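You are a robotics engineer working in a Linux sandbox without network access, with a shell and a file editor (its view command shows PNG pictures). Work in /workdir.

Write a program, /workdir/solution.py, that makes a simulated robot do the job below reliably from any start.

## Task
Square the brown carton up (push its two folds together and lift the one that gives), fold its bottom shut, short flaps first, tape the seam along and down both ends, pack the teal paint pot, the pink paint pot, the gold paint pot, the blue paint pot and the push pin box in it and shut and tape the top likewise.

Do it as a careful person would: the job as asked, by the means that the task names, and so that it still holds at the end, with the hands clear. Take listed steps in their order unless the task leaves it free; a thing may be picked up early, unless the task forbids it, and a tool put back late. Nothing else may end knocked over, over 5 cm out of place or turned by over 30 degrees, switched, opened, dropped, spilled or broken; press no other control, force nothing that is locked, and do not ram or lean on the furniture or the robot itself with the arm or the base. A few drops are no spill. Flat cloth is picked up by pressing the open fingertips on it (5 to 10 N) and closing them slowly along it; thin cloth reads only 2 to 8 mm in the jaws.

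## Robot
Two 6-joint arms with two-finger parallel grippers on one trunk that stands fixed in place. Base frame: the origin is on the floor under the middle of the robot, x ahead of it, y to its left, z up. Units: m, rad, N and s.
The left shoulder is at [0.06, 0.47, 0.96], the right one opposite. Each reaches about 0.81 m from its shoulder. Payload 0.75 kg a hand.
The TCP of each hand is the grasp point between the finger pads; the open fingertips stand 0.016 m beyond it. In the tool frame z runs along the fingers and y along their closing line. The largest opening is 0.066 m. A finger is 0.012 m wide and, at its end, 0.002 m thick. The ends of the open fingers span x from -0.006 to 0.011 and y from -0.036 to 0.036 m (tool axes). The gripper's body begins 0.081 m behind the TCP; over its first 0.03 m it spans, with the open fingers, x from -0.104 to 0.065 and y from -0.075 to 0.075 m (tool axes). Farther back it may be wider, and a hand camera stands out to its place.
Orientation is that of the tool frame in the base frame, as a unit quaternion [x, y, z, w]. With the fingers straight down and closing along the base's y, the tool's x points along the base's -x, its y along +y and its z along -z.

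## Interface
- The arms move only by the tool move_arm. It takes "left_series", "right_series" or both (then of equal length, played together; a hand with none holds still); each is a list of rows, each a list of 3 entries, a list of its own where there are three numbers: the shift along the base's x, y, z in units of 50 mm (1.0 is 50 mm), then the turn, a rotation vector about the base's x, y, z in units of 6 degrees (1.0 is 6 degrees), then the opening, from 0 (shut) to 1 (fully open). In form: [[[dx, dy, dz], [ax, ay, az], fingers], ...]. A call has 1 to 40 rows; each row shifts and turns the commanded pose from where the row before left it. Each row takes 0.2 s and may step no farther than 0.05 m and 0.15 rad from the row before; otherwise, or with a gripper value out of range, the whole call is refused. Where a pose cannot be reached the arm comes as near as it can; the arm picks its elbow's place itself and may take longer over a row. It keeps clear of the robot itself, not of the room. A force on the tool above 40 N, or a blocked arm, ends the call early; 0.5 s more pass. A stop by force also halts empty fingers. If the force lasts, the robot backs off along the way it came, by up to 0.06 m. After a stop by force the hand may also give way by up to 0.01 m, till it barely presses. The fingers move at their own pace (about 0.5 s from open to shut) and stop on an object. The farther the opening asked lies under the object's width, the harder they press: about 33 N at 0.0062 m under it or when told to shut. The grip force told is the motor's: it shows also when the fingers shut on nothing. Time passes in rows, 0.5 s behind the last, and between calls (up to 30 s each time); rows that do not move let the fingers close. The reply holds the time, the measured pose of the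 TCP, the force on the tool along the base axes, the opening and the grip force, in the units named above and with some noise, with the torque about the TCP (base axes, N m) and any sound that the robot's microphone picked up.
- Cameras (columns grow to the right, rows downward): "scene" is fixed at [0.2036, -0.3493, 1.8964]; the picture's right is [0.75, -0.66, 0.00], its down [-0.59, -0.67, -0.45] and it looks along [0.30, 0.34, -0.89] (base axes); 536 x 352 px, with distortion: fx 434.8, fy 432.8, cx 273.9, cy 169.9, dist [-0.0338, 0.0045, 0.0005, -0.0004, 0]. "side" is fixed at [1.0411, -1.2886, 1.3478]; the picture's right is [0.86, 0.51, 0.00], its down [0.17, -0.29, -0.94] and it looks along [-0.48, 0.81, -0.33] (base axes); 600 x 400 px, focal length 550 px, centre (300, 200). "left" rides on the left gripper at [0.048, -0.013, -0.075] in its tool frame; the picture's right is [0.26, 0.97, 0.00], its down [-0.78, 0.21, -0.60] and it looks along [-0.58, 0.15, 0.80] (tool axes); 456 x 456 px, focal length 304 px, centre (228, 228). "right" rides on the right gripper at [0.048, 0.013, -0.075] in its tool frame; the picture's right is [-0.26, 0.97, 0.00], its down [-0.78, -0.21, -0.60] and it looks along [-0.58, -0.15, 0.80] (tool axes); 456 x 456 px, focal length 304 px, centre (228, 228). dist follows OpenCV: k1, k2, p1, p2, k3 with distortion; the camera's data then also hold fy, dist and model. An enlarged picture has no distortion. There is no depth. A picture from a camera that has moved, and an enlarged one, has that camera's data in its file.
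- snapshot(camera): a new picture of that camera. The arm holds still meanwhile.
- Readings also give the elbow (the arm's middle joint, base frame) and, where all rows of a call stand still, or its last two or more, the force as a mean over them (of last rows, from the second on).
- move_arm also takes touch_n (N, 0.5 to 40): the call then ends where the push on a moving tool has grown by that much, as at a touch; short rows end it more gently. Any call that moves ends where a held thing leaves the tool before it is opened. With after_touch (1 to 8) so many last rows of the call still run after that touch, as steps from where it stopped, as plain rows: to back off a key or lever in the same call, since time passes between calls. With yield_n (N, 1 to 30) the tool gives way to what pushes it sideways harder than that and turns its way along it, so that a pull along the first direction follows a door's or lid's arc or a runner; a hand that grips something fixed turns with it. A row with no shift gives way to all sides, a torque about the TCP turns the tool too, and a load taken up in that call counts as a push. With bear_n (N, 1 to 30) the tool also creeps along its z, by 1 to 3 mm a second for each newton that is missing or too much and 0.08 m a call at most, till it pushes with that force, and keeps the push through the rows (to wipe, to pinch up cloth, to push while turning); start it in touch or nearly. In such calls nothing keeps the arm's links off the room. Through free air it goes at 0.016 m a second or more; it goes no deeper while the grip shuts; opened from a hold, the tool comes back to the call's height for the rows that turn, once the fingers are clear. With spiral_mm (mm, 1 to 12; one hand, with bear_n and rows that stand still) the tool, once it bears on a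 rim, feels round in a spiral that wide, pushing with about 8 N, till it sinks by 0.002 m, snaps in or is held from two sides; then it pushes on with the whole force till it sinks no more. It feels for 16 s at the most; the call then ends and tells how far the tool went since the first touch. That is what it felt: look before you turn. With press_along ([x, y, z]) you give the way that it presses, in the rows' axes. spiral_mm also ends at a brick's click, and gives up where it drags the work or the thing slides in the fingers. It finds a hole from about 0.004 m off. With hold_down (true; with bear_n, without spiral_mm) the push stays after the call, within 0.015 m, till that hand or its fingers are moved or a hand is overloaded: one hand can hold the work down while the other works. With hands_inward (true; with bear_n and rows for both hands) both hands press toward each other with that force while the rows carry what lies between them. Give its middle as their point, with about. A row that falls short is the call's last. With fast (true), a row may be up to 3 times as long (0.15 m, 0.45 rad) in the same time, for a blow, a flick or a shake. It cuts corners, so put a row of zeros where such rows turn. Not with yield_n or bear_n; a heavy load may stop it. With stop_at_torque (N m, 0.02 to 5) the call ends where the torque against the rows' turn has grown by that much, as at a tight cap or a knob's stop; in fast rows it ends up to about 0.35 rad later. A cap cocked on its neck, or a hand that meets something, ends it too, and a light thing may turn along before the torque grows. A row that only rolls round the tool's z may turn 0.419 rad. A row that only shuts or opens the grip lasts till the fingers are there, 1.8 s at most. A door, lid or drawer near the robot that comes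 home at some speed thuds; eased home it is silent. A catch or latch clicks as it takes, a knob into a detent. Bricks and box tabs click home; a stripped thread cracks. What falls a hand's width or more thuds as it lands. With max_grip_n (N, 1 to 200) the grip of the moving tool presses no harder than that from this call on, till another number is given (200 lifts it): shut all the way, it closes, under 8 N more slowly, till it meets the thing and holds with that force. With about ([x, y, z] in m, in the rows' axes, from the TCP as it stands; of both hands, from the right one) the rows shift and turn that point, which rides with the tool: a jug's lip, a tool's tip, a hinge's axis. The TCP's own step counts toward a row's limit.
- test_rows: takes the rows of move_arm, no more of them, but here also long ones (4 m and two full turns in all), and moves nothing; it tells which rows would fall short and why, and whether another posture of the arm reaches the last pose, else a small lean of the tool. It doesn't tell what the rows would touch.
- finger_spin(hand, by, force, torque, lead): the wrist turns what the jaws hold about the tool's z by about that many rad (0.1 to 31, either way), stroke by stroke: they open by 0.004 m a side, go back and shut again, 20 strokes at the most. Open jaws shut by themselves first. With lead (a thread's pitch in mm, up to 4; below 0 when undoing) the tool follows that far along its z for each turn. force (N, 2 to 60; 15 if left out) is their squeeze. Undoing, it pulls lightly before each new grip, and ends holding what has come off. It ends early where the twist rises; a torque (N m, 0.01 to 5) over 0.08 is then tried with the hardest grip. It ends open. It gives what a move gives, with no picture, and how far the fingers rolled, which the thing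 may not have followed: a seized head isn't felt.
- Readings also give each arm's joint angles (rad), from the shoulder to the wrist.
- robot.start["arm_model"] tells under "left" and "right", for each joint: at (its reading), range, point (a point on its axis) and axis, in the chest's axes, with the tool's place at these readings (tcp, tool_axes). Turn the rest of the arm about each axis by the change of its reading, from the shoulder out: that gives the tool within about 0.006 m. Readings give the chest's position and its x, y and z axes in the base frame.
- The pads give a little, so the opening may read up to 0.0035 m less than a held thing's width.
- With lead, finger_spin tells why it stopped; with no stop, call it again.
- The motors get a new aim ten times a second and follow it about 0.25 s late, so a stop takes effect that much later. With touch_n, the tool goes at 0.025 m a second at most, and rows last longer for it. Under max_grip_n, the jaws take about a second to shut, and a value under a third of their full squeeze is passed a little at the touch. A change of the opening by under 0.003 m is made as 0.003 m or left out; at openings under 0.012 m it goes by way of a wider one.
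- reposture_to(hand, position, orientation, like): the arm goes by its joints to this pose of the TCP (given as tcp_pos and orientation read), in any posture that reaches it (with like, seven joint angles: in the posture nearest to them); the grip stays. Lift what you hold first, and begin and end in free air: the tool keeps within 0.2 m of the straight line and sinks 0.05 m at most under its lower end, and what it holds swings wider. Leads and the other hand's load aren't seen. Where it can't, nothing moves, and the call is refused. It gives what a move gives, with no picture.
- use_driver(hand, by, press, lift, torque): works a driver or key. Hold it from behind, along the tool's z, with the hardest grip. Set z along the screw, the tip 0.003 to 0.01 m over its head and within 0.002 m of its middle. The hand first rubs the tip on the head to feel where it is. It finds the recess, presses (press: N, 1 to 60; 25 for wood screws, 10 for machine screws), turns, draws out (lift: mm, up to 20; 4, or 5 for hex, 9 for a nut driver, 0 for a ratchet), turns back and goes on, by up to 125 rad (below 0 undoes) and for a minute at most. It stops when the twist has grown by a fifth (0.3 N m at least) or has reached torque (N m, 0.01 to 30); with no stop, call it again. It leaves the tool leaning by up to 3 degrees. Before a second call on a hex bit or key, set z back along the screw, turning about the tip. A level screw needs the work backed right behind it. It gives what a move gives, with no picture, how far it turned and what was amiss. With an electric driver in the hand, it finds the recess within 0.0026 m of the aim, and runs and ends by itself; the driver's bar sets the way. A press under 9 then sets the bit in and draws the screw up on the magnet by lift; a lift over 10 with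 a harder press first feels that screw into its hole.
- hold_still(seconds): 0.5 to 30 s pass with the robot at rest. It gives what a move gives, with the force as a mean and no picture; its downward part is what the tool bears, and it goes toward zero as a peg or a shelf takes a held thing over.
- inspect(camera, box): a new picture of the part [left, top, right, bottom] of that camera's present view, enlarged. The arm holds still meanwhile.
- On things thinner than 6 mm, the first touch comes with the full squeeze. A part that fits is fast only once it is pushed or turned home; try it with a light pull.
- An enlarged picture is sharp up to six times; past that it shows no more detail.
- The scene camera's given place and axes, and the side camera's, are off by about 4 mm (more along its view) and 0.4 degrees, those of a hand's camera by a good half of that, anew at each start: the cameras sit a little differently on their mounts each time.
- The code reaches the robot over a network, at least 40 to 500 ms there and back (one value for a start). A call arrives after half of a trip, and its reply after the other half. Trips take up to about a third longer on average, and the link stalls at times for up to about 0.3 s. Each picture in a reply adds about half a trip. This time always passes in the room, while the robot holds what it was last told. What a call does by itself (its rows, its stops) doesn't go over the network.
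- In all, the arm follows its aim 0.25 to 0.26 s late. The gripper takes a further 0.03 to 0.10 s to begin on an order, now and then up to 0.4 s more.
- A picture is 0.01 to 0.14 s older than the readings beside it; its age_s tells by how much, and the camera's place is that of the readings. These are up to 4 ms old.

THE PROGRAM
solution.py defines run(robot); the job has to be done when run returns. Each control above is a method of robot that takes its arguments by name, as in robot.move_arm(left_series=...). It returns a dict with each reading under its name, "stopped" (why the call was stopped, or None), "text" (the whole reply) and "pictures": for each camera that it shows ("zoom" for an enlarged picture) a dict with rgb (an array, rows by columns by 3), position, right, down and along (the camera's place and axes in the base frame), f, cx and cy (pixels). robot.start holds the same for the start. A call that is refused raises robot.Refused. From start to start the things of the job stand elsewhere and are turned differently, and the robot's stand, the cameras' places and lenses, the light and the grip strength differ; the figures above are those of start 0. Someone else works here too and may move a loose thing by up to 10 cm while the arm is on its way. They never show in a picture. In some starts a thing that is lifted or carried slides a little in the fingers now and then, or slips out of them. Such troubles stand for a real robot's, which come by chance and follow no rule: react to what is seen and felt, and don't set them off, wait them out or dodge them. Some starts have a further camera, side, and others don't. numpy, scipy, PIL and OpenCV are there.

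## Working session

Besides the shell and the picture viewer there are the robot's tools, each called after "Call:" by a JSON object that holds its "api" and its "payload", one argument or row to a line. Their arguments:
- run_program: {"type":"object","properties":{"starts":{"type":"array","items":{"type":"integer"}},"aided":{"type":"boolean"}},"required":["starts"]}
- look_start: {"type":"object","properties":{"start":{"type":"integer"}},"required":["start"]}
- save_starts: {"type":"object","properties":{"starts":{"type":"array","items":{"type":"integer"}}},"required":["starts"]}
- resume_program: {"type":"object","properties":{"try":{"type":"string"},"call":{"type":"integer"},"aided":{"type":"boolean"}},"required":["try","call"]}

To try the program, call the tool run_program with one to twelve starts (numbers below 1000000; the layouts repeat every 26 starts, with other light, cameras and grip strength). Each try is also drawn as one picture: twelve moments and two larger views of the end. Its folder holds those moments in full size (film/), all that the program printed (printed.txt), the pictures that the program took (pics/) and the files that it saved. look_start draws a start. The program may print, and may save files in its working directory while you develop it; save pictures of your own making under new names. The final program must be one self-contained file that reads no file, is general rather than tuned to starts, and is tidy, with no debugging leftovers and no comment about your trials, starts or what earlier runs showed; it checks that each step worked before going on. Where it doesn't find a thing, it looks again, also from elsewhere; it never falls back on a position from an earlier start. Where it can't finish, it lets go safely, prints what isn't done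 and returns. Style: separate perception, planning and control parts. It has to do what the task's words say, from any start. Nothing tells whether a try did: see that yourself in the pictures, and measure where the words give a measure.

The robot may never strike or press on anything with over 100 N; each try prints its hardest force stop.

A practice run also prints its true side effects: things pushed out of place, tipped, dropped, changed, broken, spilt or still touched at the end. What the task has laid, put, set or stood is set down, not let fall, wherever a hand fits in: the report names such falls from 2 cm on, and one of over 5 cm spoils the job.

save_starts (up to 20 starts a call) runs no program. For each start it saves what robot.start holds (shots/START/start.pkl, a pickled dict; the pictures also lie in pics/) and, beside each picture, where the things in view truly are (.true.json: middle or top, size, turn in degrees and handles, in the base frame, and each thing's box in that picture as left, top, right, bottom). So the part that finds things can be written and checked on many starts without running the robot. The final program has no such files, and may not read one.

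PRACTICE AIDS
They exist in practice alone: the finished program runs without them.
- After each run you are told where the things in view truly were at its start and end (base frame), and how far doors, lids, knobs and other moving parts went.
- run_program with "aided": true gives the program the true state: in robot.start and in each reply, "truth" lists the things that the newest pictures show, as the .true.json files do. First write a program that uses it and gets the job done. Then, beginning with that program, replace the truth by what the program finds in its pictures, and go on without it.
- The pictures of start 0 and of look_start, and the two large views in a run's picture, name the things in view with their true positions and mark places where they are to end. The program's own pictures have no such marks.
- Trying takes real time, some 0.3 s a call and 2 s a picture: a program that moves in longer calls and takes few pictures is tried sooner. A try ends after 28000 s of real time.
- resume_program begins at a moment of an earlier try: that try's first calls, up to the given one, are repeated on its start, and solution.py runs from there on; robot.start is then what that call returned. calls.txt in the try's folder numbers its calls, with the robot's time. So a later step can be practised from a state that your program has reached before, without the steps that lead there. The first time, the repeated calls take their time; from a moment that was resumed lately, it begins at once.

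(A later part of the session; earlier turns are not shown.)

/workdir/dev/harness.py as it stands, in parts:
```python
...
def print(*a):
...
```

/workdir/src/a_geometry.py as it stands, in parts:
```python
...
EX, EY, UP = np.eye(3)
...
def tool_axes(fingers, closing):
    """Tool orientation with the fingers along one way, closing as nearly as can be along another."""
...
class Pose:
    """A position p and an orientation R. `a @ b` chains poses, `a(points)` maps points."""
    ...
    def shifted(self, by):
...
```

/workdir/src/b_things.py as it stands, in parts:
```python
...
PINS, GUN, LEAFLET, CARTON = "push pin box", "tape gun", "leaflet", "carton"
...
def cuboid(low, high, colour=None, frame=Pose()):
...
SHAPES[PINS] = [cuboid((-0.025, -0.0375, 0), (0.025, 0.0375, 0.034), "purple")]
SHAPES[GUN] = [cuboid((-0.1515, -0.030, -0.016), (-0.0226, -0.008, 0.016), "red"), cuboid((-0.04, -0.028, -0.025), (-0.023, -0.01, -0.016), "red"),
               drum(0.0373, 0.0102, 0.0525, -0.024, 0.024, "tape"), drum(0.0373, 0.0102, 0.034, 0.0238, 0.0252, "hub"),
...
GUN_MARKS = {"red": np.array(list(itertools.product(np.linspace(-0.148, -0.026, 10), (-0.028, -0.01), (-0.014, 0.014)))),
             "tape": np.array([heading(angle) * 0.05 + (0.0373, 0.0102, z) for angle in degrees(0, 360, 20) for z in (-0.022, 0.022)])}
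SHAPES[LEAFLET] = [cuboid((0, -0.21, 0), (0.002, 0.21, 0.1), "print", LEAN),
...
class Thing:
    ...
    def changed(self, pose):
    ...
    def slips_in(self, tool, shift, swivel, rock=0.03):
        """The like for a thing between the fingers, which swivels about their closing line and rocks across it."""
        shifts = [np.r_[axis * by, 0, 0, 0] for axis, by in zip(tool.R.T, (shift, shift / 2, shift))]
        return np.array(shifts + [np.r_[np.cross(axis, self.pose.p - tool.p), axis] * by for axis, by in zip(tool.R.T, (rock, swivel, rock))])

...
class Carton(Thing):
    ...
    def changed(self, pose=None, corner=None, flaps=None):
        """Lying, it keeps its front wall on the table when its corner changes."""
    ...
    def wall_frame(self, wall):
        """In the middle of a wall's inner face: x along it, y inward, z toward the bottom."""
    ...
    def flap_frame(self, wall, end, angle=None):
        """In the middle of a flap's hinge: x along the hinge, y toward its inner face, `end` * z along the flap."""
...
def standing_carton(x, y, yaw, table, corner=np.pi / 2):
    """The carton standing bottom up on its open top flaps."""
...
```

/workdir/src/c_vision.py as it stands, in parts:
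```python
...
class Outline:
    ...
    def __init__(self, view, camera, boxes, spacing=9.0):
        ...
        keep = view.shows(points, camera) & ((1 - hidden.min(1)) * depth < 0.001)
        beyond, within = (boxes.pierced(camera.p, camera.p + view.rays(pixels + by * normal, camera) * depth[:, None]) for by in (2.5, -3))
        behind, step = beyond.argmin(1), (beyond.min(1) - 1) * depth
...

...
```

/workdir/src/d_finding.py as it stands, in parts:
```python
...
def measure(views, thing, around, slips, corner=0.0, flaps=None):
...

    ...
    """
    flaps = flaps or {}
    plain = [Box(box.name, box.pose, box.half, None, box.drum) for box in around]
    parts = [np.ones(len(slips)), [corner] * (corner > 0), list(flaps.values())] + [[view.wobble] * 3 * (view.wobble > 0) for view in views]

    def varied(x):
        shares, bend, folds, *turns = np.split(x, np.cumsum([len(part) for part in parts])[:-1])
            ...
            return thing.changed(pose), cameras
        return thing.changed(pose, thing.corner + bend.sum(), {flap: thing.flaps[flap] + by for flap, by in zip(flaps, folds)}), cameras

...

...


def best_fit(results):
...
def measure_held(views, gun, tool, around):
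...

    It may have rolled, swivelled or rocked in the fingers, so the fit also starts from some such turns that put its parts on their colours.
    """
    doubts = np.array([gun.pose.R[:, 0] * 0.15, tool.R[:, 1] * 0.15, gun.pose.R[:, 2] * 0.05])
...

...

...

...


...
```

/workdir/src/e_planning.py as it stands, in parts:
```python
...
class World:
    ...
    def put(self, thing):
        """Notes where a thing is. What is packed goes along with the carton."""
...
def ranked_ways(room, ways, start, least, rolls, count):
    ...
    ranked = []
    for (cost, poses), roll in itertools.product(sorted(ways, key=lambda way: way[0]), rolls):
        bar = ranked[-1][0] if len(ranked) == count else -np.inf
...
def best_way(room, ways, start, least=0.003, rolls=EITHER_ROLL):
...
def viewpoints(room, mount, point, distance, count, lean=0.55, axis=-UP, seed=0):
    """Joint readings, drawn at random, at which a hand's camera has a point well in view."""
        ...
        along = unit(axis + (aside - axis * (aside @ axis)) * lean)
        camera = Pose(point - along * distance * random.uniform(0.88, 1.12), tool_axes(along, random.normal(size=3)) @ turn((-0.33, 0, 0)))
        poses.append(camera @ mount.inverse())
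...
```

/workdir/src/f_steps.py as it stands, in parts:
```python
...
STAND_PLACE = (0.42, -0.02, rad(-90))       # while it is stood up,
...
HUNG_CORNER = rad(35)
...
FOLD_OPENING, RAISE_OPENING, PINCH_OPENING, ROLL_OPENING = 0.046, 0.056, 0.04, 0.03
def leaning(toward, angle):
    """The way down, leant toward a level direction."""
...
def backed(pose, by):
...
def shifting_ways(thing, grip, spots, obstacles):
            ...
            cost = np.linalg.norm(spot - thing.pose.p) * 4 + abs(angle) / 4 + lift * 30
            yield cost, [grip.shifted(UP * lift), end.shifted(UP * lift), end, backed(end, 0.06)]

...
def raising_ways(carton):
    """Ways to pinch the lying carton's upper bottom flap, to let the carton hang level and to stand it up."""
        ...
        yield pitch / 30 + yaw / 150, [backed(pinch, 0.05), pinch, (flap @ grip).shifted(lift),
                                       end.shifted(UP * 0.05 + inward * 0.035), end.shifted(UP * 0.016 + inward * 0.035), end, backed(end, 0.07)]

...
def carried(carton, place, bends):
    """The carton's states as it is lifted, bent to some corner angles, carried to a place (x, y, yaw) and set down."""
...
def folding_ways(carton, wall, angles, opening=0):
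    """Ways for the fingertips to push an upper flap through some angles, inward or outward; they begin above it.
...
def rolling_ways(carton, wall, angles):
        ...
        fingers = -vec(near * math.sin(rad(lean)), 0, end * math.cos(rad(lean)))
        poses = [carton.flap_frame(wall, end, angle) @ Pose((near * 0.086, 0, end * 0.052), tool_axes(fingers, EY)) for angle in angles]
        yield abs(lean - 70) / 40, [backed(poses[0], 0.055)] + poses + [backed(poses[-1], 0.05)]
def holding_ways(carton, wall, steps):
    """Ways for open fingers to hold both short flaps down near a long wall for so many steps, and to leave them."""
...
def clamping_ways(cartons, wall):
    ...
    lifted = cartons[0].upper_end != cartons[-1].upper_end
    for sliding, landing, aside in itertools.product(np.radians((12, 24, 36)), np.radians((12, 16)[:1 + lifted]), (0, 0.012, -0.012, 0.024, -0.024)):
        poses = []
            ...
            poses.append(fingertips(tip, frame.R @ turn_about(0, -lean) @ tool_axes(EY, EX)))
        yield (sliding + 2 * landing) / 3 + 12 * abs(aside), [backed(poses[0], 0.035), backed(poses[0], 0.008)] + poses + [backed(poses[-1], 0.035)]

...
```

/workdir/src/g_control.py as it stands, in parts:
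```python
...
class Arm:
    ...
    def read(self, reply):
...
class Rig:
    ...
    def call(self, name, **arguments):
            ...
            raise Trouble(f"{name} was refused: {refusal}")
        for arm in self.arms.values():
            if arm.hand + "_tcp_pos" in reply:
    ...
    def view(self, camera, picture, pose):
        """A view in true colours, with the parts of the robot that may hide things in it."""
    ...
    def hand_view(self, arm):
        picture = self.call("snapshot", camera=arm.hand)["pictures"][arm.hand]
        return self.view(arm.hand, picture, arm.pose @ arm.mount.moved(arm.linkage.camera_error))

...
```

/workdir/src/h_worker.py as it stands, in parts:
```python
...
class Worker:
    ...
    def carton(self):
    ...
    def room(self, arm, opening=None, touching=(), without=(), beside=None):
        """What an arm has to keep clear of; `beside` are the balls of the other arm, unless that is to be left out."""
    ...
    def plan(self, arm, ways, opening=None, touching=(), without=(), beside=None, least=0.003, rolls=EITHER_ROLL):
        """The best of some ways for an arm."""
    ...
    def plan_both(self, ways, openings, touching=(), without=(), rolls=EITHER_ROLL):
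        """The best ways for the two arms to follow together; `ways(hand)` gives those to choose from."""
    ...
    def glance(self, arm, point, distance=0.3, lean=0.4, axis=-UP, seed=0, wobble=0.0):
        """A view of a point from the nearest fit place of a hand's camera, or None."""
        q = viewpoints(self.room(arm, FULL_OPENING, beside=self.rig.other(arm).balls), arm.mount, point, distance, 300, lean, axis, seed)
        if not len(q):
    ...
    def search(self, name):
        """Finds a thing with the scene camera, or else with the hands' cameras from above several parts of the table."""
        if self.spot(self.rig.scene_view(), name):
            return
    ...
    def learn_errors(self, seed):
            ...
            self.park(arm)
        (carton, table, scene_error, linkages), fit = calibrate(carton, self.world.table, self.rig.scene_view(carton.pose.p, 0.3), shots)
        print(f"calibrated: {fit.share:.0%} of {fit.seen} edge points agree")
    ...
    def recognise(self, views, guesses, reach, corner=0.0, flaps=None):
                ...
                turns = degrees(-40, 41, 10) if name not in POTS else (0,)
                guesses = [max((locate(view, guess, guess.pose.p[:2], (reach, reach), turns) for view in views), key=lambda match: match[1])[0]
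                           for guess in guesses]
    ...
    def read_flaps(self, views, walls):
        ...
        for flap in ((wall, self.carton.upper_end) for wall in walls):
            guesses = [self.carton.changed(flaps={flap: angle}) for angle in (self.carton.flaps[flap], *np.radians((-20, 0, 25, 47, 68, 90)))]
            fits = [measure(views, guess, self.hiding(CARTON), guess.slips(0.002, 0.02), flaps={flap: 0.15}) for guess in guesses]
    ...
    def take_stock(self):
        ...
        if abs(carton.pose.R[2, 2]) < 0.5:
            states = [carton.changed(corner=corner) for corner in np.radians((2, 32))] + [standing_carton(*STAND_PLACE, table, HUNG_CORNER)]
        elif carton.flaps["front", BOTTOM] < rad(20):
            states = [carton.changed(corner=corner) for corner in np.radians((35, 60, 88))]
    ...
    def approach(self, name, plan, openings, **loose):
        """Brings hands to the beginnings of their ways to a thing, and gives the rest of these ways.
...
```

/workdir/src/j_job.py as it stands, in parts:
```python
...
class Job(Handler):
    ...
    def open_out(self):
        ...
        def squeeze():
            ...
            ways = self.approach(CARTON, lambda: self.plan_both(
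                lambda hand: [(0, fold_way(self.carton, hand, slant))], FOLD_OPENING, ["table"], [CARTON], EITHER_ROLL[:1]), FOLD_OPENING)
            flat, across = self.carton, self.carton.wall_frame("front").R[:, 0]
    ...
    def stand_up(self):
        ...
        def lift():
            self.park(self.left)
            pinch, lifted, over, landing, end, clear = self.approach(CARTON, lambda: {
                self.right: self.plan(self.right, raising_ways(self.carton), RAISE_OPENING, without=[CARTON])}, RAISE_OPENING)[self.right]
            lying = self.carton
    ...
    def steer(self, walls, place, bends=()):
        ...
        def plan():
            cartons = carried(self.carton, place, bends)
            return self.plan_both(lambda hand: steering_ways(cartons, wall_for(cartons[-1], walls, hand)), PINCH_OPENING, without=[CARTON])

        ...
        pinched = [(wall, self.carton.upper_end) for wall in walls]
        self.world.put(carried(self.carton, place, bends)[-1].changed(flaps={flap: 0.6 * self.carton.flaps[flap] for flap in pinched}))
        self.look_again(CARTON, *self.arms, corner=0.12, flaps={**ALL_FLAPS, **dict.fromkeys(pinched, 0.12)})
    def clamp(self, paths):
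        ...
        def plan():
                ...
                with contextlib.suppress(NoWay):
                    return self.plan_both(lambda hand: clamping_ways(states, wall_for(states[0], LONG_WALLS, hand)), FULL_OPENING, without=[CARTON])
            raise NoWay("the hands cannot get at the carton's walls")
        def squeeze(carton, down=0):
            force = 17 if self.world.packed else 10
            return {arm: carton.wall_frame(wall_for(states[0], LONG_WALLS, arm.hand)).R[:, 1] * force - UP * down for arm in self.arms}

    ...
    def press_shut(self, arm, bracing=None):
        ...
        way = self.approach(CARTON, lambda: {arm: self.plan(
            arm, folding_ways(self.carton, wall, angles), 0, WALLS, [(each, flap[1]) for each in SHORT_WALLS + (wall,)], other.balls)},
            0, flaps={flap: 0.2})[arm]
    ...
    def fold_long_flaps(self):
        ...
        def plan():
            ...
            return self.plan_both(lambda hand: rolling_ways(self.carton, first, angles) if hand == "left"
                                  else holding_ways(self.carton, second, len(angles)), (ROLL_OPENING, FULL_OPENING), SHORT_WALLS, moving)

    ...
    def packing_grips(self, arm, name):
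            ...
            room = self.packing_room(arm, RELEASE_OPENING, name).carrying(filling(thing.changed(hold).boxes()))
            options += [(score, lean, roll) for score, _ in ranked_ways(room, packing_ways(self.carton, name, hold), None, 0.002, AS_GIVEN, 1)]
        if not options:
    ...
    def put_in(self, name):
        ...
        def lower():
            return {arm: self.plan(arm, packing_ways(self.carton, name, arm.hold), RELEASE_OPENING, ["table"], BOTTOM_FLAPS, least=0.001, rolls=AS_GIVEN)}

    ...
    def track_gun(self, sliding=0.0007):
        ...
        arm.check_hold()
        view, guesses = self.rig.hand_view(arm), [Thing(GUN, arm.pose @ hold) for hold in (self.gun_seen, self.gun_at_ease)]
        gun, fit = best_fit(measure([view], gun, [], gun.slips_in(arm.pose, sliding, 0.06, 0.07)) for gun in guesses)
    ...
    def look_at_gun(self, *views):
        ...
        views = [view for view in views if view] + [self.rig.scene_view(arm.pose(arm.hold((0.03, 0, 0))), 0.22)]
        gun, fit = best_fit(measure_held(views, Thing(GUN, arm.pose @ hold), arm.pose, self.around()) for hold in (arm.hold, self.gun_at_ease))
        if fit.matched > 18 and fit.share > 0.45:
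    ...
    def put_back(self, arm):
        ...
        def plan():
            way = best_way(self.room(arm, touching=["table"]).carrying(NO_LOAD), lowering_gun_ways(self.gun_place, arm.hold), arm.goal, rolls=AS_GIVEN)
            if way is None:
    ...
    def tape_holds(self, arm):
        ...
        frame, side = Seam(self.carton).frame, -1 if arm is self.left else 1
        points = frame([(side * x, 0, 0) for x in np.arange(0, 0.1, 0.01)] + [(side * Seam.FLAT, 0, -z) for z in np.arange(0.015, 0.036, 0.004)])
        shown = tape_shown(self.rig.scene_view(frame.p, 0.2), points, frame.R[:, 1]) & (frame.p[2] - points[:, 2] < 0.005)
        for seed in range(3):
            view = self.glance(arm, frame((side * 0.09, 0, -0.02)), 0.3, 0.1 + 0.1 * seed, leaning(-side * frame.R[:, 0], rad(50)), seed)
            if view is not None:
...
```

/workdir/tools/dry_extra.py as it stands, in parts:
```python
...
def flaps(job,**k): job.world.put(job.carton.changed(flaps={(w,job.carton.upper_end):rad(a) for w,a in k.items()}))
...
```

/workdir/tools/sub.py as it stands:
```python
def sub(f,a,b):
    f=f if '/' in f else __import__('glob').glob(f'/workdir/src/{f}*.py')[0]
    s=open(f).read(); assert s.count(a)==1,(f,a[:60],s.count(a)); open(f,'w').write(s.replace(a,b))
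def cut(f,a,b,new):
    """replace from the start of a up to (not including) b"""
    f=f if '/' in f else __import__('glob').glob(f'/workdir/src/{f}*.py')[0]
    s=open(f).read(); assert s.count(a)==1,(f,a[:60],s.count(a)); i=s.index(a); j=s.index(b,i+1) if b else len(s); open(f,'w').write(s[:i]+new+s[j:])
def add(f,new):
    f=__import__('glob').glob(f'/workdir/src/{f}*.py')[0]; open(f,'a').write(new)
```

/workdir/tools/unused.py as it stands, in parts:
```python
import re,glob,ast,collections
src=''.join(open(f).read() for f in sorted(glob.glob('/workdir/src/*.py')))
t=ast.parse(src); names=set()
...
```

```bash
cd /workdir && cat src/*.py > /tmp/before.py && cat > /tmp/wrap.py <<'E'
import glob
# (start of line text, text before which to break, extra indent or None = align with innermost open bracket)
B=[('SHAPES[GUN] = [cuboid((-0.1515','cuboid((-0.04, -0.028'),
('"tape": np.array([heading','for angle in'),
('return np.array(shifts + [np.r_','for axis, by in'),
('beyond, within = (','for by in'),
('return thing.changed(pose, thing.corner + bend','{flap: thing'),
('camera = Pose(point - along','tool_axes(along, random'),
('end.shifted(UP * 0.05 + inward * 0.035), end.shifted','end, backed(end'),
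('poses = [carton.flap_frame(wall, end, angle) @ Pose((near','for angle in'),
('for sliding, landing, aside in','(0, 0.012, -0.012'),
('q = viewpoints(self.room(arm, FULL','arm.mount'),
('(carton, table, scene_error, linkages), fit =','self.rig.scene_view'),
('guesses = [max((locate','key=lambda'),
('guesses = [self.carton.changed(flaps={flap: angle})','for angle in'),
('lambda hand: [(0, fold_way','FOLD_OPENING, ["table"]'),
('return self.plan_both(lambda hand: steering_ways','PINCH_OPENING, without'),
('self.world.put(carried(self.carton, place, bends)[-1]','for flap in pinched'),
('return self.plan_both(lambda hand: clamping_ways','FULL_OPENING, without'),
('return {arm: carton.wall_frame(wall_for','for arm in self.arms'),
('arm, folding_ways(self.carton, wall, angles), 0','[(each, flap'),
('else holding_ways(self.carton, second','(ROLL_OPENING, FULL'),
('options += [(score, lean, roll)','for score, _'),
('return {arm: self.plan(arm, packing_ways','least=0.001'),
('gun, fit = best_fit(measure_held','for hold in'),
('way = best_way(self.room(arm, touching','arm.goal, rolls'),
('points = frame([(side * x','+ [(side * Seam'),
('view = self.glance(arm, frame((side','leaning(-side'),
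]
files={f:open(f).read().split('\n') for f in sorted(glob.glob('src/*.py'))}
for start,at in B:
    hits=[(f,i) for f,L in files.items() for i,l in enumerate(L) if l.strip().startswith(start) and len(l)>130]
    assert len(hits)==1,(start,hits)
    f,i=hits[0]; l=files[f][i]; k=l.rindex(at) if at.startswith('for ') and l.count(at)>1 and 'axis' in at else l.index(at,len(l)-len(l.lstrip())+5)
    st=[]
    for j,ch in enumerate(l[:k]):
        if ch in '([{': st.append(j)
        elif ch in ')]}' and st: st.pop()
    ind=st[-1]+1 if st else len(l)-len(l.lstrip())
    files[f][i:i+1]=[l[:k].rstrip(),' '*ind+l[k:]]
for f,L in files.items(): open(f,'w').write('\n'.join(L))
E
python3 /tmp/wrap.py; cat src/*.py > /tmp/after.py; python3 -c "
import ast;print(ast.dump(ast.parse(open('/tmp/before.py').read()))==ast.dump(ast.parse(open('/tmp/after.py').read())))"
cat > /tmp/e.py <<'E'
from sub import *
sub('d','''    parts = [np.ones(len(slips)), [corner] * (corner > 0), list(flaps.values())] + [[view.wobble] * 3 * (view.wobble > 0) for view in views]
''','''    parts = [np.ones(len(slips)), [corner] * (corner > 0), list(flaps.values())]
    parts += [[view.wobble] * 3 * (view.wobble > 0) for view in views]
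''')
sub('d','''so the fit also starts from some such turns that put its parts on their colours.''','''so the fit also starts from some such turns
    that put its parts on their colours.''')
sub('f','''        yield (sliding + 2 * landing) / 3 + 12 * abs(aside), [backed(poses[0], 0.035), backed(poses[0], 0.008)] + poses + [backed(poses[-1], 0.035)]''','''        cost = (sliding + 2 * landing) / 3 + 12 * abs(aside)
        yield cost, [backed(poses[0], 0.035), backed(poses[0], 0.008)] + poses + [backed(poses[-1], 0.035)]''')
sub('h','''            states = [carton.changed(corner=corner) for corner in np.radians((2, 32))] + [standing_carton(*STAND_PLACE, table, HUNG_CORNER)]''','''            states = [carton.changed(corner=corner) for corner in np.radians((2, 32))]
            states.append(standing_carton(*STAND_PLACE, table, HUNG_CORNER))''')
sub('j','''            pinch, lifted, over, landing, end, clear = self.approach(CARTON, lambda: {
                self.right: self.plan(self.right, raising_ways(self.carton), RAISE_OPENING, without=[CARTON])}, RAISE_OPENING)[self.right]''','''            pinch, lifted, over, landing, end, clear = self.approach(CARTON, lambda: {self.right: self.plan(
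                self.right, raising_ways(self.carton), RAISE_OPENING, without=[CARTON])}, RAISE_OPENING)[self.right]''')
E
PYTHONPATH=$PYTHONPATH:tools python3 /tmp/e.py; python3 tools/unused.py; diff /tmp/before.py <(cat src/*.py) | grep '^>' | cut -c1-140 | head -70; head -c 1500 src/a_geometry.py | head -5; cat src/e_planning.py | sed -n 195,222p
```

```text
True
never read: ['_', 'run']
lines 2654 >120: 94 >140: 0 max 134
> SHAPES[GUN] = [cuboid((-0.1515, -0.030, -0.016), (-0.0226, -0.008, 0.016), "red"),
>                cuboid((-0.04, -0.028, -0.025), (-0.023, -0.01, -0.016), "red"),
>              "tape": np.array([heading(angle) * 0.05 + (0.0373, 0.0102, z)
>                                for angle in degrees(0, 360, 20) for z in (-0.022, 0.022)])}
>         return np.array(shifts + [np.r_[np.cross(axis, self.pose.p - tool.p), axis] * by
>                                   for axis, by in zip(tool.R.T, (rock, swivel, rock))])
>         beyond, within = (boxes.pierced(camera.p, camera.p + view.rays(pixels + by * normal, camera) * depth[:, None])
>                           for by in (2.5, -3))
>     parts = [np.ones(len(slips)), [corner] * (corner > 0), list(flaps.values())]
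>     parts += [[view.wobble] * 3 * (view.wobble > 0) for view in views]
>         return thing.changed(pose, thing.corner + bend.sum(),
>                              {flap: thing.flaps[flap] + by for flap, by in zip(flaps, folds)}), cameras
>     It may have rolled, swivelled or rocked in the fingers, so the fit also starts from some such turns
>     that put its parts on their colours.
>         camera = Pose(point - along * distance * random.uniform(0.88, 1.12),
>                       tool_axes(along, random.normal(size=3)) @ turn((-0.33, 0, 0)))
>                                        end.shifted(UP * 0.05 + inward * 0.035), end.shifted(UP * 0.016 + inward * 0.035),
>                                        end, backed(end, 0.07)]
>         poses = [carton.flap_frame(wall, end, angle) @ Pose((near * 0.086, 0, end * 0.052), tool_axes(fingers, EY))
>                  for angle in angles]
>     for sliding, landing, aside in itertools.product(np.radians((12, 24, 36)), np.radians((12, 16)[:1 + lifted]),
>                                                      (0, 0.012, -0.012, 0.024, -0.024)):
>         cost = (sliding + 2 * landing) / 3 + 12 * abs(aside)
>         yield cost, [backed(poses[0], 0.035), backed(poses[0], 0.008)] + poses + [backed(poses[-1], 0.035)]
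>         q = viewpoints(self.room(arm, FULL_OPENING, beside=self.rig.other(arm).balls),
>                        arm.mount, point, distance, 300, lean, axis, seed)
>         (carton, table, scene_error, linkages), fit = calibrate(carton, self.world.table,
>                                                                 self.rig.scene_view(carton.pose.p, 0.3), shots)
>                 guesses = [max((locate(view, guess, guess.pose.p[:2], (reach, reach), turns) for view in views),
>                                key=lambda match: match[1])[0]
>             guesses = [self.carton.changed(flaps={flap: angle})
>                        for angle in (self.carton.flaps[flap], *np.radians((-20, 0, 25, 47, 68, 90)))]
>             states = [carton.changed(corner=corner) for corner in np.radians((2, 32))]
>             states.append(standing_carton(*STAND_PLACE, table, HUNG_CORNER))
>                 lambda hand: [(0, fold_way(self.carton, hand, slant))],
>                 FOLD_OPENING, ["table"], [CARTON], EITHER_ROLL[:1]), FOLD_OPENING)
>             pinch, lifted, over, landing, end, clear = self.approach(CARTON, lambda: {self.right: self.plan(
>                 self.right, raising_ways(self.carton), RAISE_OPENING, without=[CARTON])}, RAISE_OPENING)[self.right]
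>             return self.plan_both(lambda hand: steering_ways(cartons, wall_for(cartons[-1], walls, hand)),
>                                   PINCH_OPENING, without=[CARTON])
>         self.world.put(carried(self.carton, place, bends)[-1].changed(flaps={flap: 0.6 * self.carton.flaps[flap]
>                                                                              for flap in pinched}))
>                     return self.plan_both(lambda hand: clamping_ways(states, wall_for(states[0], LONG_WALLS, hand)),
>                                           FULL_OPENING, without=[CARTON])
>             return {arm: carton.wall_frame(wall_for(states[0], LONG_WALLS, arm.hand)).R[:, 1] * force - UP * down
>                     for arm in self.arms}
>             arm, folding_ways(self.carton, wall, angles), 0, WALLS,
>             [(each, flap[1]) for each in SHORT_WALLS + (wall,)], other.balls)},
>                                   else holding_ways(self.carton, second, len(angles)),
>                                   (ROLL_OPENING, FULL_OPENING), SHORT_WALLS, moving)
>             options += [(score, lean, roll)
>                         for score, _ in ranked_ways(room, packing_ways(self.carton, name, hold), None, 0.002, AS_GIVEN, 1)]
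>             return {arm: self.plan(arm, packing_ways(self.carton, name, arm.hold), RELEASE_OPENING, ["table"], BOTTOM_FLAPS,
>                                    least=0.001, rolls=AS_GIVEN)}
>         gun, fit = best_fit(measure_held(views, Thing(GUN, arm.pose @ hold), arm.pose, self.around())
>                             for hold in (arm.hold, self.gun_at_ease))
>             way = best_way(self.room(arm, touching=["table"]).carrying(NO_LOAD), lowering_gun_ways(self.gun_place, arm.hold),
>                            arm.goal, rolls=AS_GIVEN)
>         points = frame([(side * x, 0, 0) for x in np.arange(0, 0.1, 0.01)]
>                        + [(side * Seam.FLAT, 0, -z) for z in np.arange(0.015, 0.036, 0.004)])
>             view = self.glance(arm, frame((side * 0.09, 0, -0.02)), 0.3, 0.1 + 0.1 * seed,
>                                leaning(-side * frame.R[:, 0], rad(50)), seed)
import contextlib
import copy
import itertools
import math
from math import radians as rad
            points[:, :2] /= np.maximum(np.linalg.norm(points[:, :2], axis=1, keepdims=True) / inset[0], 1)
        balls += [(*point, radius) for point in box.pose(points)]
    return np.array(balls)


def viewpoints(room, mount, point, distance, count, lean=0.55, axis=-UP, seed=0):
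    """Joint readings, drawn at random, at which a hand's camera has a point well in view."""
    random = np.random.default_rng(seed)
    poses = []
    for _ in range(count):
        aside = random.normal(size=3)
        along = unit(axis + (aside - axis * (aside @ axis)) * lean)
        camera = Pose(point - along * distance * random.uniform(0.88, 1.12),
                      tool_axes(along, random.normal(size=3)) @ turn((-0.33, 0, 0)))
        poses.append(camera @ mount.inverse())
    q = room.linkage.joints(poses)
    q = q[joint_margin(q) > 0.08]
    return q[room.clearance(q) > 0.04] if len(q) else q


def spread_out(q, count, start):
    """So many of the joint readings, as unlike each other as can be, in a short order from the start."""
    chosen = [q[np.abs(q[:, 3]).argmax()]]
    while len(chosen) < count:
        chosen.append(q[np.min([np.linalg.norm((q - c) * (2, 1, 1, 1, 1, 0.4), axis=1) for c in chosen], 0).argmax()])
    return min(itertools.permutations(chosen), key=lambda order: np.abs(np.diff([start, *order], axis=0)).max(1).sum())
```

```bash
cd /workdir && cat > /tmp/e.py <<'E'
from sub import *
sub('a','import contextlib\n','''"""Squares a carton up, shuts and tapes its bottom, packs four paint pots and a pin box, and shuts and tapes its top.

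Geometry and models of the things come first. Perception fits these models to the edges in pictures, planning finds
ways for the hands that are within reach and clear of what is known, and control follows those ways with the soft
arms, checks each step and tries it again where it has not worked. Units are m, rad, N and s, in the base frame.
"""

import contextlib
''')
E
PYTHONPATH=$PYTHONPATH:tools python3 /tmp/e.py; cat src/*.py > solution.py; python3 -m py_compile solution.py; grep -n "open(\|truth\|pickle\|print(" solution.py | cut -c1-140; cp -r src old/src_156
```

```text
1763:        print(f"calibrated: {fit.share:.0%} of {fit.seen} edge points agree")
1909:                print(f"trouble with {what}: {trouble}")
2654:            print("done:", steps.pop(0)[0])
2656:        print(f"stopped, as {trouble}. Not done: {', '.join(what for what, _ in steps)}")
2660:            print(f"the hands could not be cleared: {further}")
```

Call:
{"api": "run_program", "payload": {
  "starts": [130,131,132,133,134,135,136,137,138,139,140,141]
}}

```text
start 130: the program ran to its end; ended at 2063 s after 1008 calls; force stops 0; side effects: none; picture: runs/156_start130/film.png
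truly, at the start (base frame, m): brown carton middle [0.417, 0.004, 0.742], turned -87.0 degrees; teal paint pot middle [0.517, 0.235, 0.76], turned -48.0 degrees; brown carton inside top [0.375, 0.002, 0.818], turned -87.0 degrees; pink paint pot middle [0.573, 0.396, 0.76], turned -60.0 degrees; gold paint pot middle [0.695, -0.201, 0.76], turned -109.0 degrees; blue paint pot middle [0.707, -0.292, 0.76], turned -93.0 degrees; push pin box middle [0.477, 0.344, 0.757], turned -54.0 degrees; brown carton left bottom flap middle [0.334, 0.03, 0.748], turned to 0.0 degrees (shut 90.0, open 0.0); brown carton left wall middle [0.416, 0.034, 0.748], turned to 2.0 degrees (shut 90.0, open 0.0); brown carton front bottom flap middle [0.331, 0.0, 0.742], turned to 0.0 degrees (shut 90.0, open 0.0); brown carton left top flap middle [0.498, 0.038, 0.748], turned to 0.0 degrees (shut 90.0, open 0.0); brown carton front top flap middle [0.504, 0.008, 0.742], turned to 0.0 degrees (shut 90.0, open 0.0); red tape gun middle [0.432, -0.408, 0.769], turned 11.0 degrees; brown carton back bottom flap middle [0.339, -0.15, 0.751], turned to 0.0 degrees (shut 90.0, open 0.0); brown carton back wall middle [0.425, -0.146, 0.751], turned to 178.0 degrees (shut 90.0, open 0.0); brown carton back top flap middle [0.511, -0.141, 0.751], turned to 0.0 degrees (shut 90.0, open 0.0)
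truly, at the end (base frame, m): brown carton middle [0.38, -0.124, 0.79], turned 148.0 degrees; teal paint pot middle [0.334, -0.047, 0.767], turned 65.0 degrees; brown carton inside top [0.421, -0.059, 0.748], turned 148.0 degrees; pink paint pot middle [0.47, -0.129, 0.767], turned 176.0 degrees; gold paint pot middle [0.376, 0.017, 0.767], turned -52.0 degrees; blue paint pot middle [0.506, -0.065, 0.767], turned -78.0 degrees; push pin box middle [0.413, -0.064, 0.764], turned 16.0 degrees; red tape gun middle [0.439, -0.411, 0.769], turned 22.0 degrees
truly, parts that move: brown carton left bottom flap turns from 90 (shut) to 0 (open) degrees: 0 at the start, 0 to 138.2 on the way, 89.7 at the end; brown carton left wall turns from 90 (shut) to 0 (open) degrees: 2 at the start, 2 to 135 on the way, 89.4 at the end; brown carton front bottom flap turns from 90 (shut) to 0 (open) degrees: 0 at the start, -3.5 to 90.3 on the way, 90 at the end; brown carton left top flap turns from 90 (shut) to 0 (open) degrees: 0 at the start, -1.3 to 126 on the way, 90 at the end; brown carton front top flap turns from 90 (shut) to 0 (open) degrees: 0 at the start, -44.5 to 90.3 on the way, 90.2 at the end; brown carton back bottom flap turns from 90 (shut) to 0 (open) degrees: 0 at the start, -8.4 to 90.3 on the way, 90 at the end; brown carton back wall turns from 90 (shut) to 0 (open) degrees: 178 at the start, 45 to 178 on the way, 90.6 at the end; brown carton back top flap turns from 90 (shut) to 0 (open) degrees: 0 at the start, -42.7 to 90.3 on the way, 90.3 at the end
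calibrated: 95% of 1019 edge points agree
done: finding the things
done: squaring the carton up
done: folding the bottom shut
done: taping the bottom
done: turning the carton over
done: packing
done: folding the top shut
done: taping the top
done: tidying up

start 131: the program ran to its end; ended at 1755 s after 1034 calls; force stops 0; side effects: none; picture: runs/156_start131/film.png
truly, at the start (base frame, m): brown carton middle [0.448, 0.084, 0.742], turned -84.0 degrees; teal paint pot middle [0.639, 0.237, 0.76], turned -64.0 degrees; brown carton inside top [0.406, 0.079, 0.818], turned -84.0 degrees; pink paint pot middle [0.718, 0.362, 0.76], turned -105.0 degrees; gold paint pot middle [0.565, -0.28, 0.76], turned -73.0 degrees; blue paint pot middle [0.672, -0.277, 0.76], turned -100.0 degrees; push pin box middle [0.477, 0.373, 0.757], turned -91.0 degrees; brown carton back bottom flap middle [0.378, -0.074, 0.751], turned to 0.0 degrees (shut 90.0, open 0.0); brown carton back wall middle [0.464, -0.066, 0.751], turned to 178.0 degrees (shut 90.0, open 0.0); brown carton front bottom flap middle [0.362, 0.075, 0.742], turned to 0.0 degrees (shut 90.0, open 0.0); brown carton left bottom flap middle [0.363, 0.105, 0.748], turned to 0.0 degrees (shut 90.0, open 0.0); brown carton back top flap middle [0.55, -0.057, 0.751], turned to 0.0 degrees (shut 90.0, open 0.0); brown carton left wall middle [0.445, 0.113, 0.748], turned to 2.0 degrees (shut 90.0, open 0.0); brown carton front top flap middle [0.534, 0.092, 0.742], turned to 0.0 degrees (shut 90.0, open 0.0); brown carton left top flap middle [0.527, 0.122, 0.748], turned to 0.0 degrees (shut 90.0, open 0.0)
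truly, at the end (base frame, m): brown carton middle [0.382, -0.125, 0.79], turned 151.0 degrees; teal paint pot middle [0.334, -0.052, 0.767], turned 83.0 degrees; brown carton inside top [0.419, -0.058, 0.748], turned 151.0 degrees; pink paint pot middle [0.465, -0.129, 0.767], turned 174.0 degrees; gold paint pot middle [0.503, -0.066, 0.767], turned 15.0 degrees; blue paint pot middle [0.368, 0.008, 0.767], turned -32.0 degrees; push pin box middle [0.407, -0.071, 0.764], turned -162.0 degrees
truly, parts that move: brown carton back bottom flap turns from 90 (shut) to 0 (open) degrees: 0 at the start, -8.8 to 90.3 on the way, 90 at the end; brown carton back wall turns from 90 (shut) to 0 (open) degrees: 178 at the start, 45.6 to 178 on the way, 90.5 at the end; brown carton front bottom flap turns from 90 (shut) to 0 (open) degrees: 0 at the start, -2.5 to 90.3 on the way, 90 at the end; brown carton left bottom flap turns from 90 (shut) to 0 (open) degrees: 0 at the start, -0.5 to 136.3 on the way, 89.7 at the end; brown carton back top flap turns from 90 (shut) to 0 (open) degrees: 0 at the start, -48.3 to 90.3 on the way, 90.3 at the end; brown carton left wall turns from 90 (shut) to 0 (open) degrees: 2 at the start, 2 to 134.4 on the way, 89.5 at the end; brown carton front top flap turns from 90 (shut) to 0 (open) degrees: 0 at the start, -40.6 to 90.3 on the way, 90 at the end; brown carton left top flap turns from 90 (shut) to 0 (open) degrees: 0 at the start, -1.3 to 126.4 on the way, 90 at the end
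calibrated: 99% of 1044 edge points agree
done: finding the things
done: squaring the carton up
done: folding the bottom shut
done: taping the bottom
done: turning the carton over
trouble with packing the gold paint pot: stopped in row 4 (right hand): the held thing left the tool; the commanded pose is now the measured one
trouble with packing the gold paint pot: stopped in row 4 (right hand): the held thing left the tool; the commanded pose is now the measured one
done: packing
done: folding the top shut
done: taping the top
done: tidying up

start 132: the program ran to its end; ended at 2610 s after 1578 calls; force stops 0; side effects: none; picture: runs/156_start132/film.png
truly, at the start (base frame, m): brown carton middle [0.451, 0.098, 0.742], turned -80.0 degrees; teal paint pot middle [0.704, 0.212, 0.76], turned -116.0 degrees; brown carton inside top [0.409, 0.091, 0.818], turned -80.0 degrees; pink paint pot middle [0.598, 0.367, 0.76], turned -60.0 degrees; gold paint pot middle [0.68, -0.13, 0.76], turned -95.0 degrees; blue paint pot middle [0.653, -0.289, 0.76], turned -70.0 degrees; push pin box middle [0.525, 0.275, 0.757], turned -87.0 degrees; brown carton left bottom flap middle [0.364, 0.113, 0.748], turned to 0.0 degrees (shut 90.0, open 0.0); brown carton left wall middle [0.445, 0.128, 0.748], turned to 2.0 degrees (shut 90.0, open 0.0); brown carton front bottom flap middle [0.366, 0.083, 0.742], turned to 0.0 degrees (shut 90.0, open 0.0); brown carton left top flap middle [0.526, 0.142, 0.748], turned to 0.0 degrees (shut 90.0, open 0.0); brown carton front top flap middle [0.536, 0.113, 0.742], turned to 0.0 degrees (shut 90.0, open 0.0); brown carton back bottom flap middle [0.392, -0.065, 0.751], turned to 0.0 degrees (shut 90.0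, open 0.0); brown carton back wall middle [0.477, -0.05, 0.751], turned to 178.0 degrees (shut 90.0, open 0.0); brown carton back top flap middle [0.562, -0.034, 0.751], turned to 0.0 degrees (shut 90.0, open 0.0); red tape gun middle [0.566, -0.412, 0.769], turned 4.0 degrees
truly, at the end (base frame, m): brown carton middle [0.397, -0.126, 0.79], turned 151.0 degrees; teal paint pot middle [0.347, -0.05, 0.767], turned 111.0 degrees; brown carton inside top [0.434, -0.059, 0.748], turned 151.0 degrees; pink paint pot middle [0.485, -0.121, 0.767], turned 175.0 degrees; gold paint pot middle [0.38, 0.015, 0.767], turned -26.0 degrees; blue paint pot middle [0.518, -0.063, 0.767], turned -25.0 degrees; push pin box middle [0.428, -0.064, 0.764], turned 8.0 degrees
truly, parts that move: brown carton left bottom flap turns from 90 (shut) to 0 (open) degrees: 0 at the start, -0.7 to 136.6 on the way, 89.7 at the end; brown carton left wall turns from 90 (shut) to 0 (open) degrees: 2 at the start, 2 to 133.8 on the way, 88.2 at the end; brown carton front bottom flap turns from 90 (shut) to 0 (open) degrees: 0 at the start, -2.4 to 90.3 on the way, 90 at the end; brown carton left top flap turns from 90 (shut) to 0 (open) degrees: 0 at the start, -1.3 to 128.2 on the way, 89.9 at the end; brown carton front top flap turns from 90 (shut) to 0 (open) degrees: 0 at the start, -45.9 to 90.3 on the way, 90.2 at the end; brown carton back bottom flap turns from 90 (shut) to 0 (open) degrees: 0 at the start, -8.4 to 90.3 on the way, 90 at the end; brown carton back wall turns from 90 (shut) to 0 (open) degrees: 178 at the start, 46.3 to 178 on the way, 91.8 at the end; brown carton back top flap turns from 90 (shut) to 0 (open) degrees: 0 at the start, -43.5 to 90.3 on the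 way, 90.2 at the end
calibrated: 96% of 1020 edge points agree
done: finding the things
done: squaring the carton up
done: folding the bottom shut
done: taping the bottom
done: turning the carton over
done: packing
done: folding the top shut
trouble with taping the seam: the tape does not lie all along the seam and down both ends
trouble with taping the seam: the tape does not lie all along the seam and down both ends
trouble with taping the seam: the tape does not lie all along the seam and down both ends
trouble with taping the seam: the tape does not lie all along the seam and down both ends
stopped, as taping the seam did not work. Not done: taping the top, tidying up

start 133: the program ran to its end; ended at 1761 s after 997 calls; force stops 0; side effects: none; picture: runs/156_start133/film.png
truly, at the start (base frame, m): brown carton middle [0.438, 0.123, 0.742], turned -117.0 degrees; teal paint pot middle [0.613, 0.225, 0.76], turned -90.0 degrees; brown carton inside top [0.401, 0.143, 0.818], turned -117.0 degrees; pink paint pot middle [0.617, 0.343, 0.76], turned -94.0 degrees; gold paint pot middle [0.48, -0.281, 0.76], turned -126.0 degrees; blue paint pot middle [0.655, -0.269, 0.76], turned -120.0 degrees; push pin box middle [0.441, 0.373, 0.757], turned -86.0 degrees; brown carton back wall middle [0.369, -0.01, 0.751], turned to 178.0 degrees (shut 90.0, open 0.0); brown carton back bottom flap middle [0.293, 0.03, 0.751], turned to 0.0 degrees (shut 90.0, open 0.0); brown carton back top flap middle [0.446, -0.049, 0.751], turned to 0.0 degrees (shut 90.0, open 0.0); brown carton right bottom flap middle [0.282, 0.001, 0.744], turned to -0.0 degrees (shut 90.0, open 0.0); brown carton left bottom flap middle [0.378, 0.188, 0.748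], turned to 0.0 degrees (shut 90.0, open 0.0); brown carton front bottom flap middle [0.361, 0.163, 0.742], turned to 0.0 degrees (shut 90.0, open 0.0); brown carton front top flap middle [0.515, 0.084, 0.742], turned to 0.0 degrees (shut 90.0, open 0.0); brown carton left wall middle [0.452, 0.15, 0.748], turned to 2.0 degrees (shut 90.0, open 0.0); brown carton left top flap middle [0.525, 0.112, 0.748], turned to 0.0 degrees (shut 90.0, open 0.0)
truly, at the end (base frame, m): brown carton middle [0.381, -0.122, 0.79], turned 148.0 degrees; teal paint pot middle [0.342, -0.041, 0.767], turned 46.0 degrees; brown carton inside top [0.422, -0.056, 0.748], turned 148.0 degrees; pink paint pot middle [0.461, -0.126, 0.767], turned 133.0 degrees; gold paint pot middle [0.499, -0.072, 0.767], turned -179.0 degrees; blue paint pot middle [0.379, 0.019, 0.767], turned -50.0 degrees; push pin box middle [0.405, -0.063, 0.764], turned -166.0 degrees; red tape gun middle [0.5, -0.427, 0.769], turned -16.0 degrees
truly, parts that move: brown carton back wall turns from 90 (shut) to 0 (open) degrees: 178 at the start, 45 to 178 on the way, 90.7 at the end; brown carton back bottom flap turns from 90 (shut) to 0 (open) degrees: 0 at the start, -7.3 to 90.3 on the way, 90 at the end; brown carton back top flap turns from 90 (shut) to 0 (open) degrees: 0 at the start, -45.8 to 90.3 on the way, 90.3 at the end; brown carton right bottom flap turns from 90 (shut) to 0 (open) degrees: -0 at the start, -0.3 to 136.9 on the way, 89.7 at the end; brown carton left bottom flap turns from 90 (shut) to 0 (open) degrees: 0 at the start, -0.6 to 137.2 on the way, 89.7 at the end; brown carton front bottom flap turns from 90 (shut) to 0 (open) degrees: 0 at the start, -2.1 to 90.3 on the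 way, 90 at the end; brown carton front top flap turns from 90 (shut) to 0 (open) degrees: 0 at the start, -47 to 90.3 on the way, 90.2 at the end; brown carton left wall turns from 90 (shut) to 0 (open) degrees: 2 at the start, 2 to 135 on the way, 89.3 at the end
calibrated: 97% of 1012 edge points agree
done: finding the things
done: squaring the carton up
done: folding the bottom shut
done: taping the bottom
done: turning the carton over
done: packing
done: folding the top shut
done: taping the top
done: tidying up

start 134: the program ran to its end; ended at 2293 s after 1219 calls; force stops 0; side effects: none; picture: runs/156_start134/film.png
truly, at the start (base frame, m): brown carton middle [0.463, 0.092, 0.742], turned -93.0 degrees; teal paint pot middle [0.59, 0.215, 0.76], turned -79.0 degrees; brown carton inside top [0.421, 0.095, 0.818], turned -93.0 degrees; pink paint pot middle [0.61, 0.322, 0.76], turned -102.0 degrees; gold paint pot middle [0.499, -0.312, 0.76], turned -84.0 degrees; blue paint pot middle [0.743, -0.344, 0.76], turned -105.0 degrees; push pin box middle [0.463, 0.29, 0.757], turned -90.0 degrees; brown carton back bottom flap middle [0.369, -0.053, 0.751], turned to 0.0 degrees (shut 90.0, open 0.0); brown carton back wall middle [0.455, -0.057, 0.751], turned to 178.0 degrees (shut 90.0, open 0.0); brown carton left bottom flap middle [0.382, 0.127, 0.748], turned to 0.0 degrees (shut 90.0, open 0.0); brown carton front bottom flap middle [0.377, 0.097, 0.742], turned to 0.0 degrees (shut 90.0, open 0.0); brown carton back top flap middle [0.542, -0.062, 0.751], turned to 0.0 degrees (shut 90.0, open 0.0); brown carton left wall middle [0.464, 0.123, 0.748], turned to 2.0 degrees (shut 90.0, open 0.0); brown carton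 left top flap middle [0.547, 0.118, 0.748], turned to 0.0 degrees (shut 90.0, open 0.0); brown carton front top flap middle [0.549, 0.088, 0.742], turned to 0.0 degrees (shut 90.0, open 0.0); carton leaflet middle [0.768, -0.025, 0.873], turned -88.0 degrees
truly, at the end (base frame, m): brown carton middle [0.398, -0.133, 0.79], turned 152.0 degrees; teal paint pot middle [0.347, -0.057, 0.767], turned 29.0 degrees; brown carton inside top [0.434, -0.065, 0.748], turned 152.0 degrees; pink paint pot middle [0.487, -0.132, 0.767], turned 150.0 degrees; gold paint pot middle [0.519, -0.066, 0.767], turned -117.0 degrees; blue paint pot middle [0.381, 0.006, 0.767], turned -28.0 degrees; push pin box middle [0.428, -0.073, 0.764], turned 9.0 degrees; red tape gun middle [0.507, -0.477, 0.769], turned 15.0 degrees
truly, parts that move: brown carton back bottom flap turns from 90 (shut) to 0 (open) degrees: 0 at the start, -8.9 to 90.3 on the way, 90 at the end; brown carton back wall turns from 90 (shut) to 0 (open) degrees: 178 at the start, 45.7 to 178 on the way, 91.9 at the end; brown carton left bottom flap turns from 90 (shut) to 0 (open) degrees: 0 at the start, -0.6 to 138.5 on the way, 89.7 at the end; brown carton front bottom flap turns from 90 (shut) to 0 (open) degrees: 0 at the start, -3.7 to 90.3 on the way, 90 at the end; brown carton back top flap turns from 90 (shut) to 0 (open) degrees: 0 at the start, -44.4 to 90.3 on the way, 90.3 at the end; brown carton left wall turns from 90 (shut) to 0 (open) degrees: 2 at the start, 2 to 134.3 on the way, 88.1 at the end; brown carton left top flap turns from 90 (shut) to 0 (open) degrees: 0 at the start, -1.3 to 122.1 on the way, 90 at the end; brown carton front top flap turns from 90 (shut) to 0 (open)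 degrees: 0 at the start, -48 to 90.3 on the way, 90.2 at the end
calibrated: 94% of 1008 edge points agree
done: finding the things
done: squaring the carton up
done: folding the bottom shut
done: taping the bottom
done: turning the carton over
done: packing
done: folding the top shut
trouble with taping the seam: the tape gun is not in the right hand
done: taping the top
done: tidying up

start 135: the program ran to its end; ended at 2461 s after 1423 calls; force stops 0; side effects: none; picture: runs/156_start135/film.png
truly, at the start (base frame, m): brown carton middle [0.475, 0.01, 0.742], turned -105.0 degrees; teal paint pot middle [0.555, 0.215, 0.76], turned -73.0 degrees; brown carton inside top [0.434, 0.021, 0.818], turned -105.0 degrees; pink paint pot middle [0.674, 0.346, 0.76], turned -45.0 degrees; gold paint pot middle [0.657, -0.217, 0.76], turned -73.0 degrees; blue paint pot middle [0.7, -0.296, 0.76], turned -94.0 degrees; push pin box middle [0.381, 0.287, 0.757], turned -58.0 degrees; brown carton back bottom flap middle [0.352, -0.111, 0.751], turned to 0.0 degrees (shut 90.0, open 0.0); brown carton back wall middle [0.435, -0.134, 0.751], turned to 178.0 degrees (shut 90.0, open 0.0); brown carton left bottom flap middle [0.404, 0.061, 0.748], turned to 0.0 degrees (shut 90.0, open 0.0); brown carton front bottom flap middle [0.392, 0.033, 0.742], turned to 0.0 degrees (shut 90.0, open 0.0); brown carton back top flap middle [0.518, -0.157, 0.751], turned to 0.0 degrees (shut 90.0, open 0.0); brown carton left wall middle [0.483, 0.039, 0.748], turned to 2.0 degrees (shut 90.0, open 0.0); brown carton front top flap middle [0.558, -0.013, 0.742], turned to 0.0 degrees (shut 90.0, open 0.0); brown carton left top flap middle [0.562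, 0.017, 0.748], turned to 0.0 degrees (shut 90.0, open 0.0)
truly, at the end (base frame, m): brown carton middle [0.388, -0.122, 0.79], turned 150.0 degrees; teal paint pot middle [0.47, -0.126, 0.767], turned 108.0 degrees; brown carton inside top [0.427, -0.056, 0.748], turned 150.0 degrees; pink paint pot middle [0.339, -0.048, 0.767], turned 165.0 degrees; gold paint pot middle [0.373, 0.012, 0.767], turned -4.0 degrees; blue paint pot middle [0.511, -0.066, 0.767], turned -81.0 degrees; push pin box middle [0.419, -0.056, 0.764], turned 6.0 degrees; red tape gun middle [0.55, -0.431, 0.769], turned 18.0 degrees
truly, parts that move: brown carton back bottom flap turns from 90 (shut) to 0 (open) degrees: 0 at the start, -10.7 to 90.4 on the way, 90 at the end; brown carton back wall turns from 90 (shut) to 0 (open) degrees: 178 at the start, 45 to 178 on the way, 91.4 at the end; brown carton left bottom flap turns from 90 (shut) to 0 (open) degrees: 0 at the start, -0.7 to 137.5 on the way, 89.7 at the end; brown carton front bottom flap turns from 90 (shut) to 0 (open) degrees: 0 at the start, -0.3 to 90.3 on the way, 90 at the end; brown carton back top flap turns from 90 (shut) to 0 (open) degrees: 0 at the start, -46.3 to 90.4 on the way, 90.3 at the end; brown carton left wall turns from 90 (shut) to 0 (open) degrees: 2 at the start, 2 to 135 on the way, 88.6 at the end; brown carton front top flap turns from 90 (shut) to 0 (open) degrees: 0 at the start, -43.4 to 90.3 on the way, 90.1 at the end; brown carton left top flap turns from 90 (shut) to 0 (open) degrees: 0 at the start, -1.3 to 127.2 on the way, 90 at the end
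calibrated: 94% of 1020 edge points agree
done: finding the things
done: squaring the carton up
done: folding the bottom shut
done: taping the bottom
done: turning the carton over
trouble with packing the gold paint pot: stopped in row 4 (right hand): the held thing left the tool; the commanded pose is now the measured one
done: packing
done: folding the top shut
trouble with taping the seam: the tape does not lie all along the seam and down both ends
trouble with taping the seam: the tape does not lie all along the seam and down both ends
done: taping the top
done: tidying up

start 136: the program ran to its end; ended at 1933 s after 977 calls; force stops 0; side effects: none; picture: runs/156_start136/film.png
truly, at the start (base frame, m): brown carton middle [0.481, -0.009, 0.742], turned -92.0 degrees; teal paint pot middle [0.594, 0.271, 0.76], turned -104.0 degrees; brown carton inside top [0.439, -0.007, 0.818], turned -92.0 degrees; pink paint pot middle [0.601, 0.401, 0.76], turned -66.0 degrees; gold paint pot middle [0.676, -0.211, 0.76], turned -90.0 degrees; blue paint pot middle [0.732, -0.319, 0.76], turned -137.0 degrees; push pin box middle [0.409, 0.262, 0.757], turned -84.0 degrees; brown carton left bottom flap middle [0.4, 0.025, 0.748], turned to 0.0 degrees (shut 90.0, open 0.0); brown carton front bottom flap middle [0.395, -0.005, 0.742], turned to 0.0 degrees (shut 90.0, open 0.0); brown carton left wall middle [0.482, 0.021, 0.748], turned to 2.0 degrees (shut 90.0, open 0.0); brown carton left top flap middle [0.565, 0.018, 0.748], turned to 0.0 degrees (shut 90.0, open 0.0); brown carton front top flap middle [0.567, -0.012, 0.742], turned to 0.0 degrees (shut 90.0, open 0.0); red tape gun middle [0.499, -0.398, 0.769], turned 0.0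 degrees; brown carton back bottom flap middle [0.389, -0.155, 0.751], turned to 0.0 degrees (shut 90.0, open 0.0)
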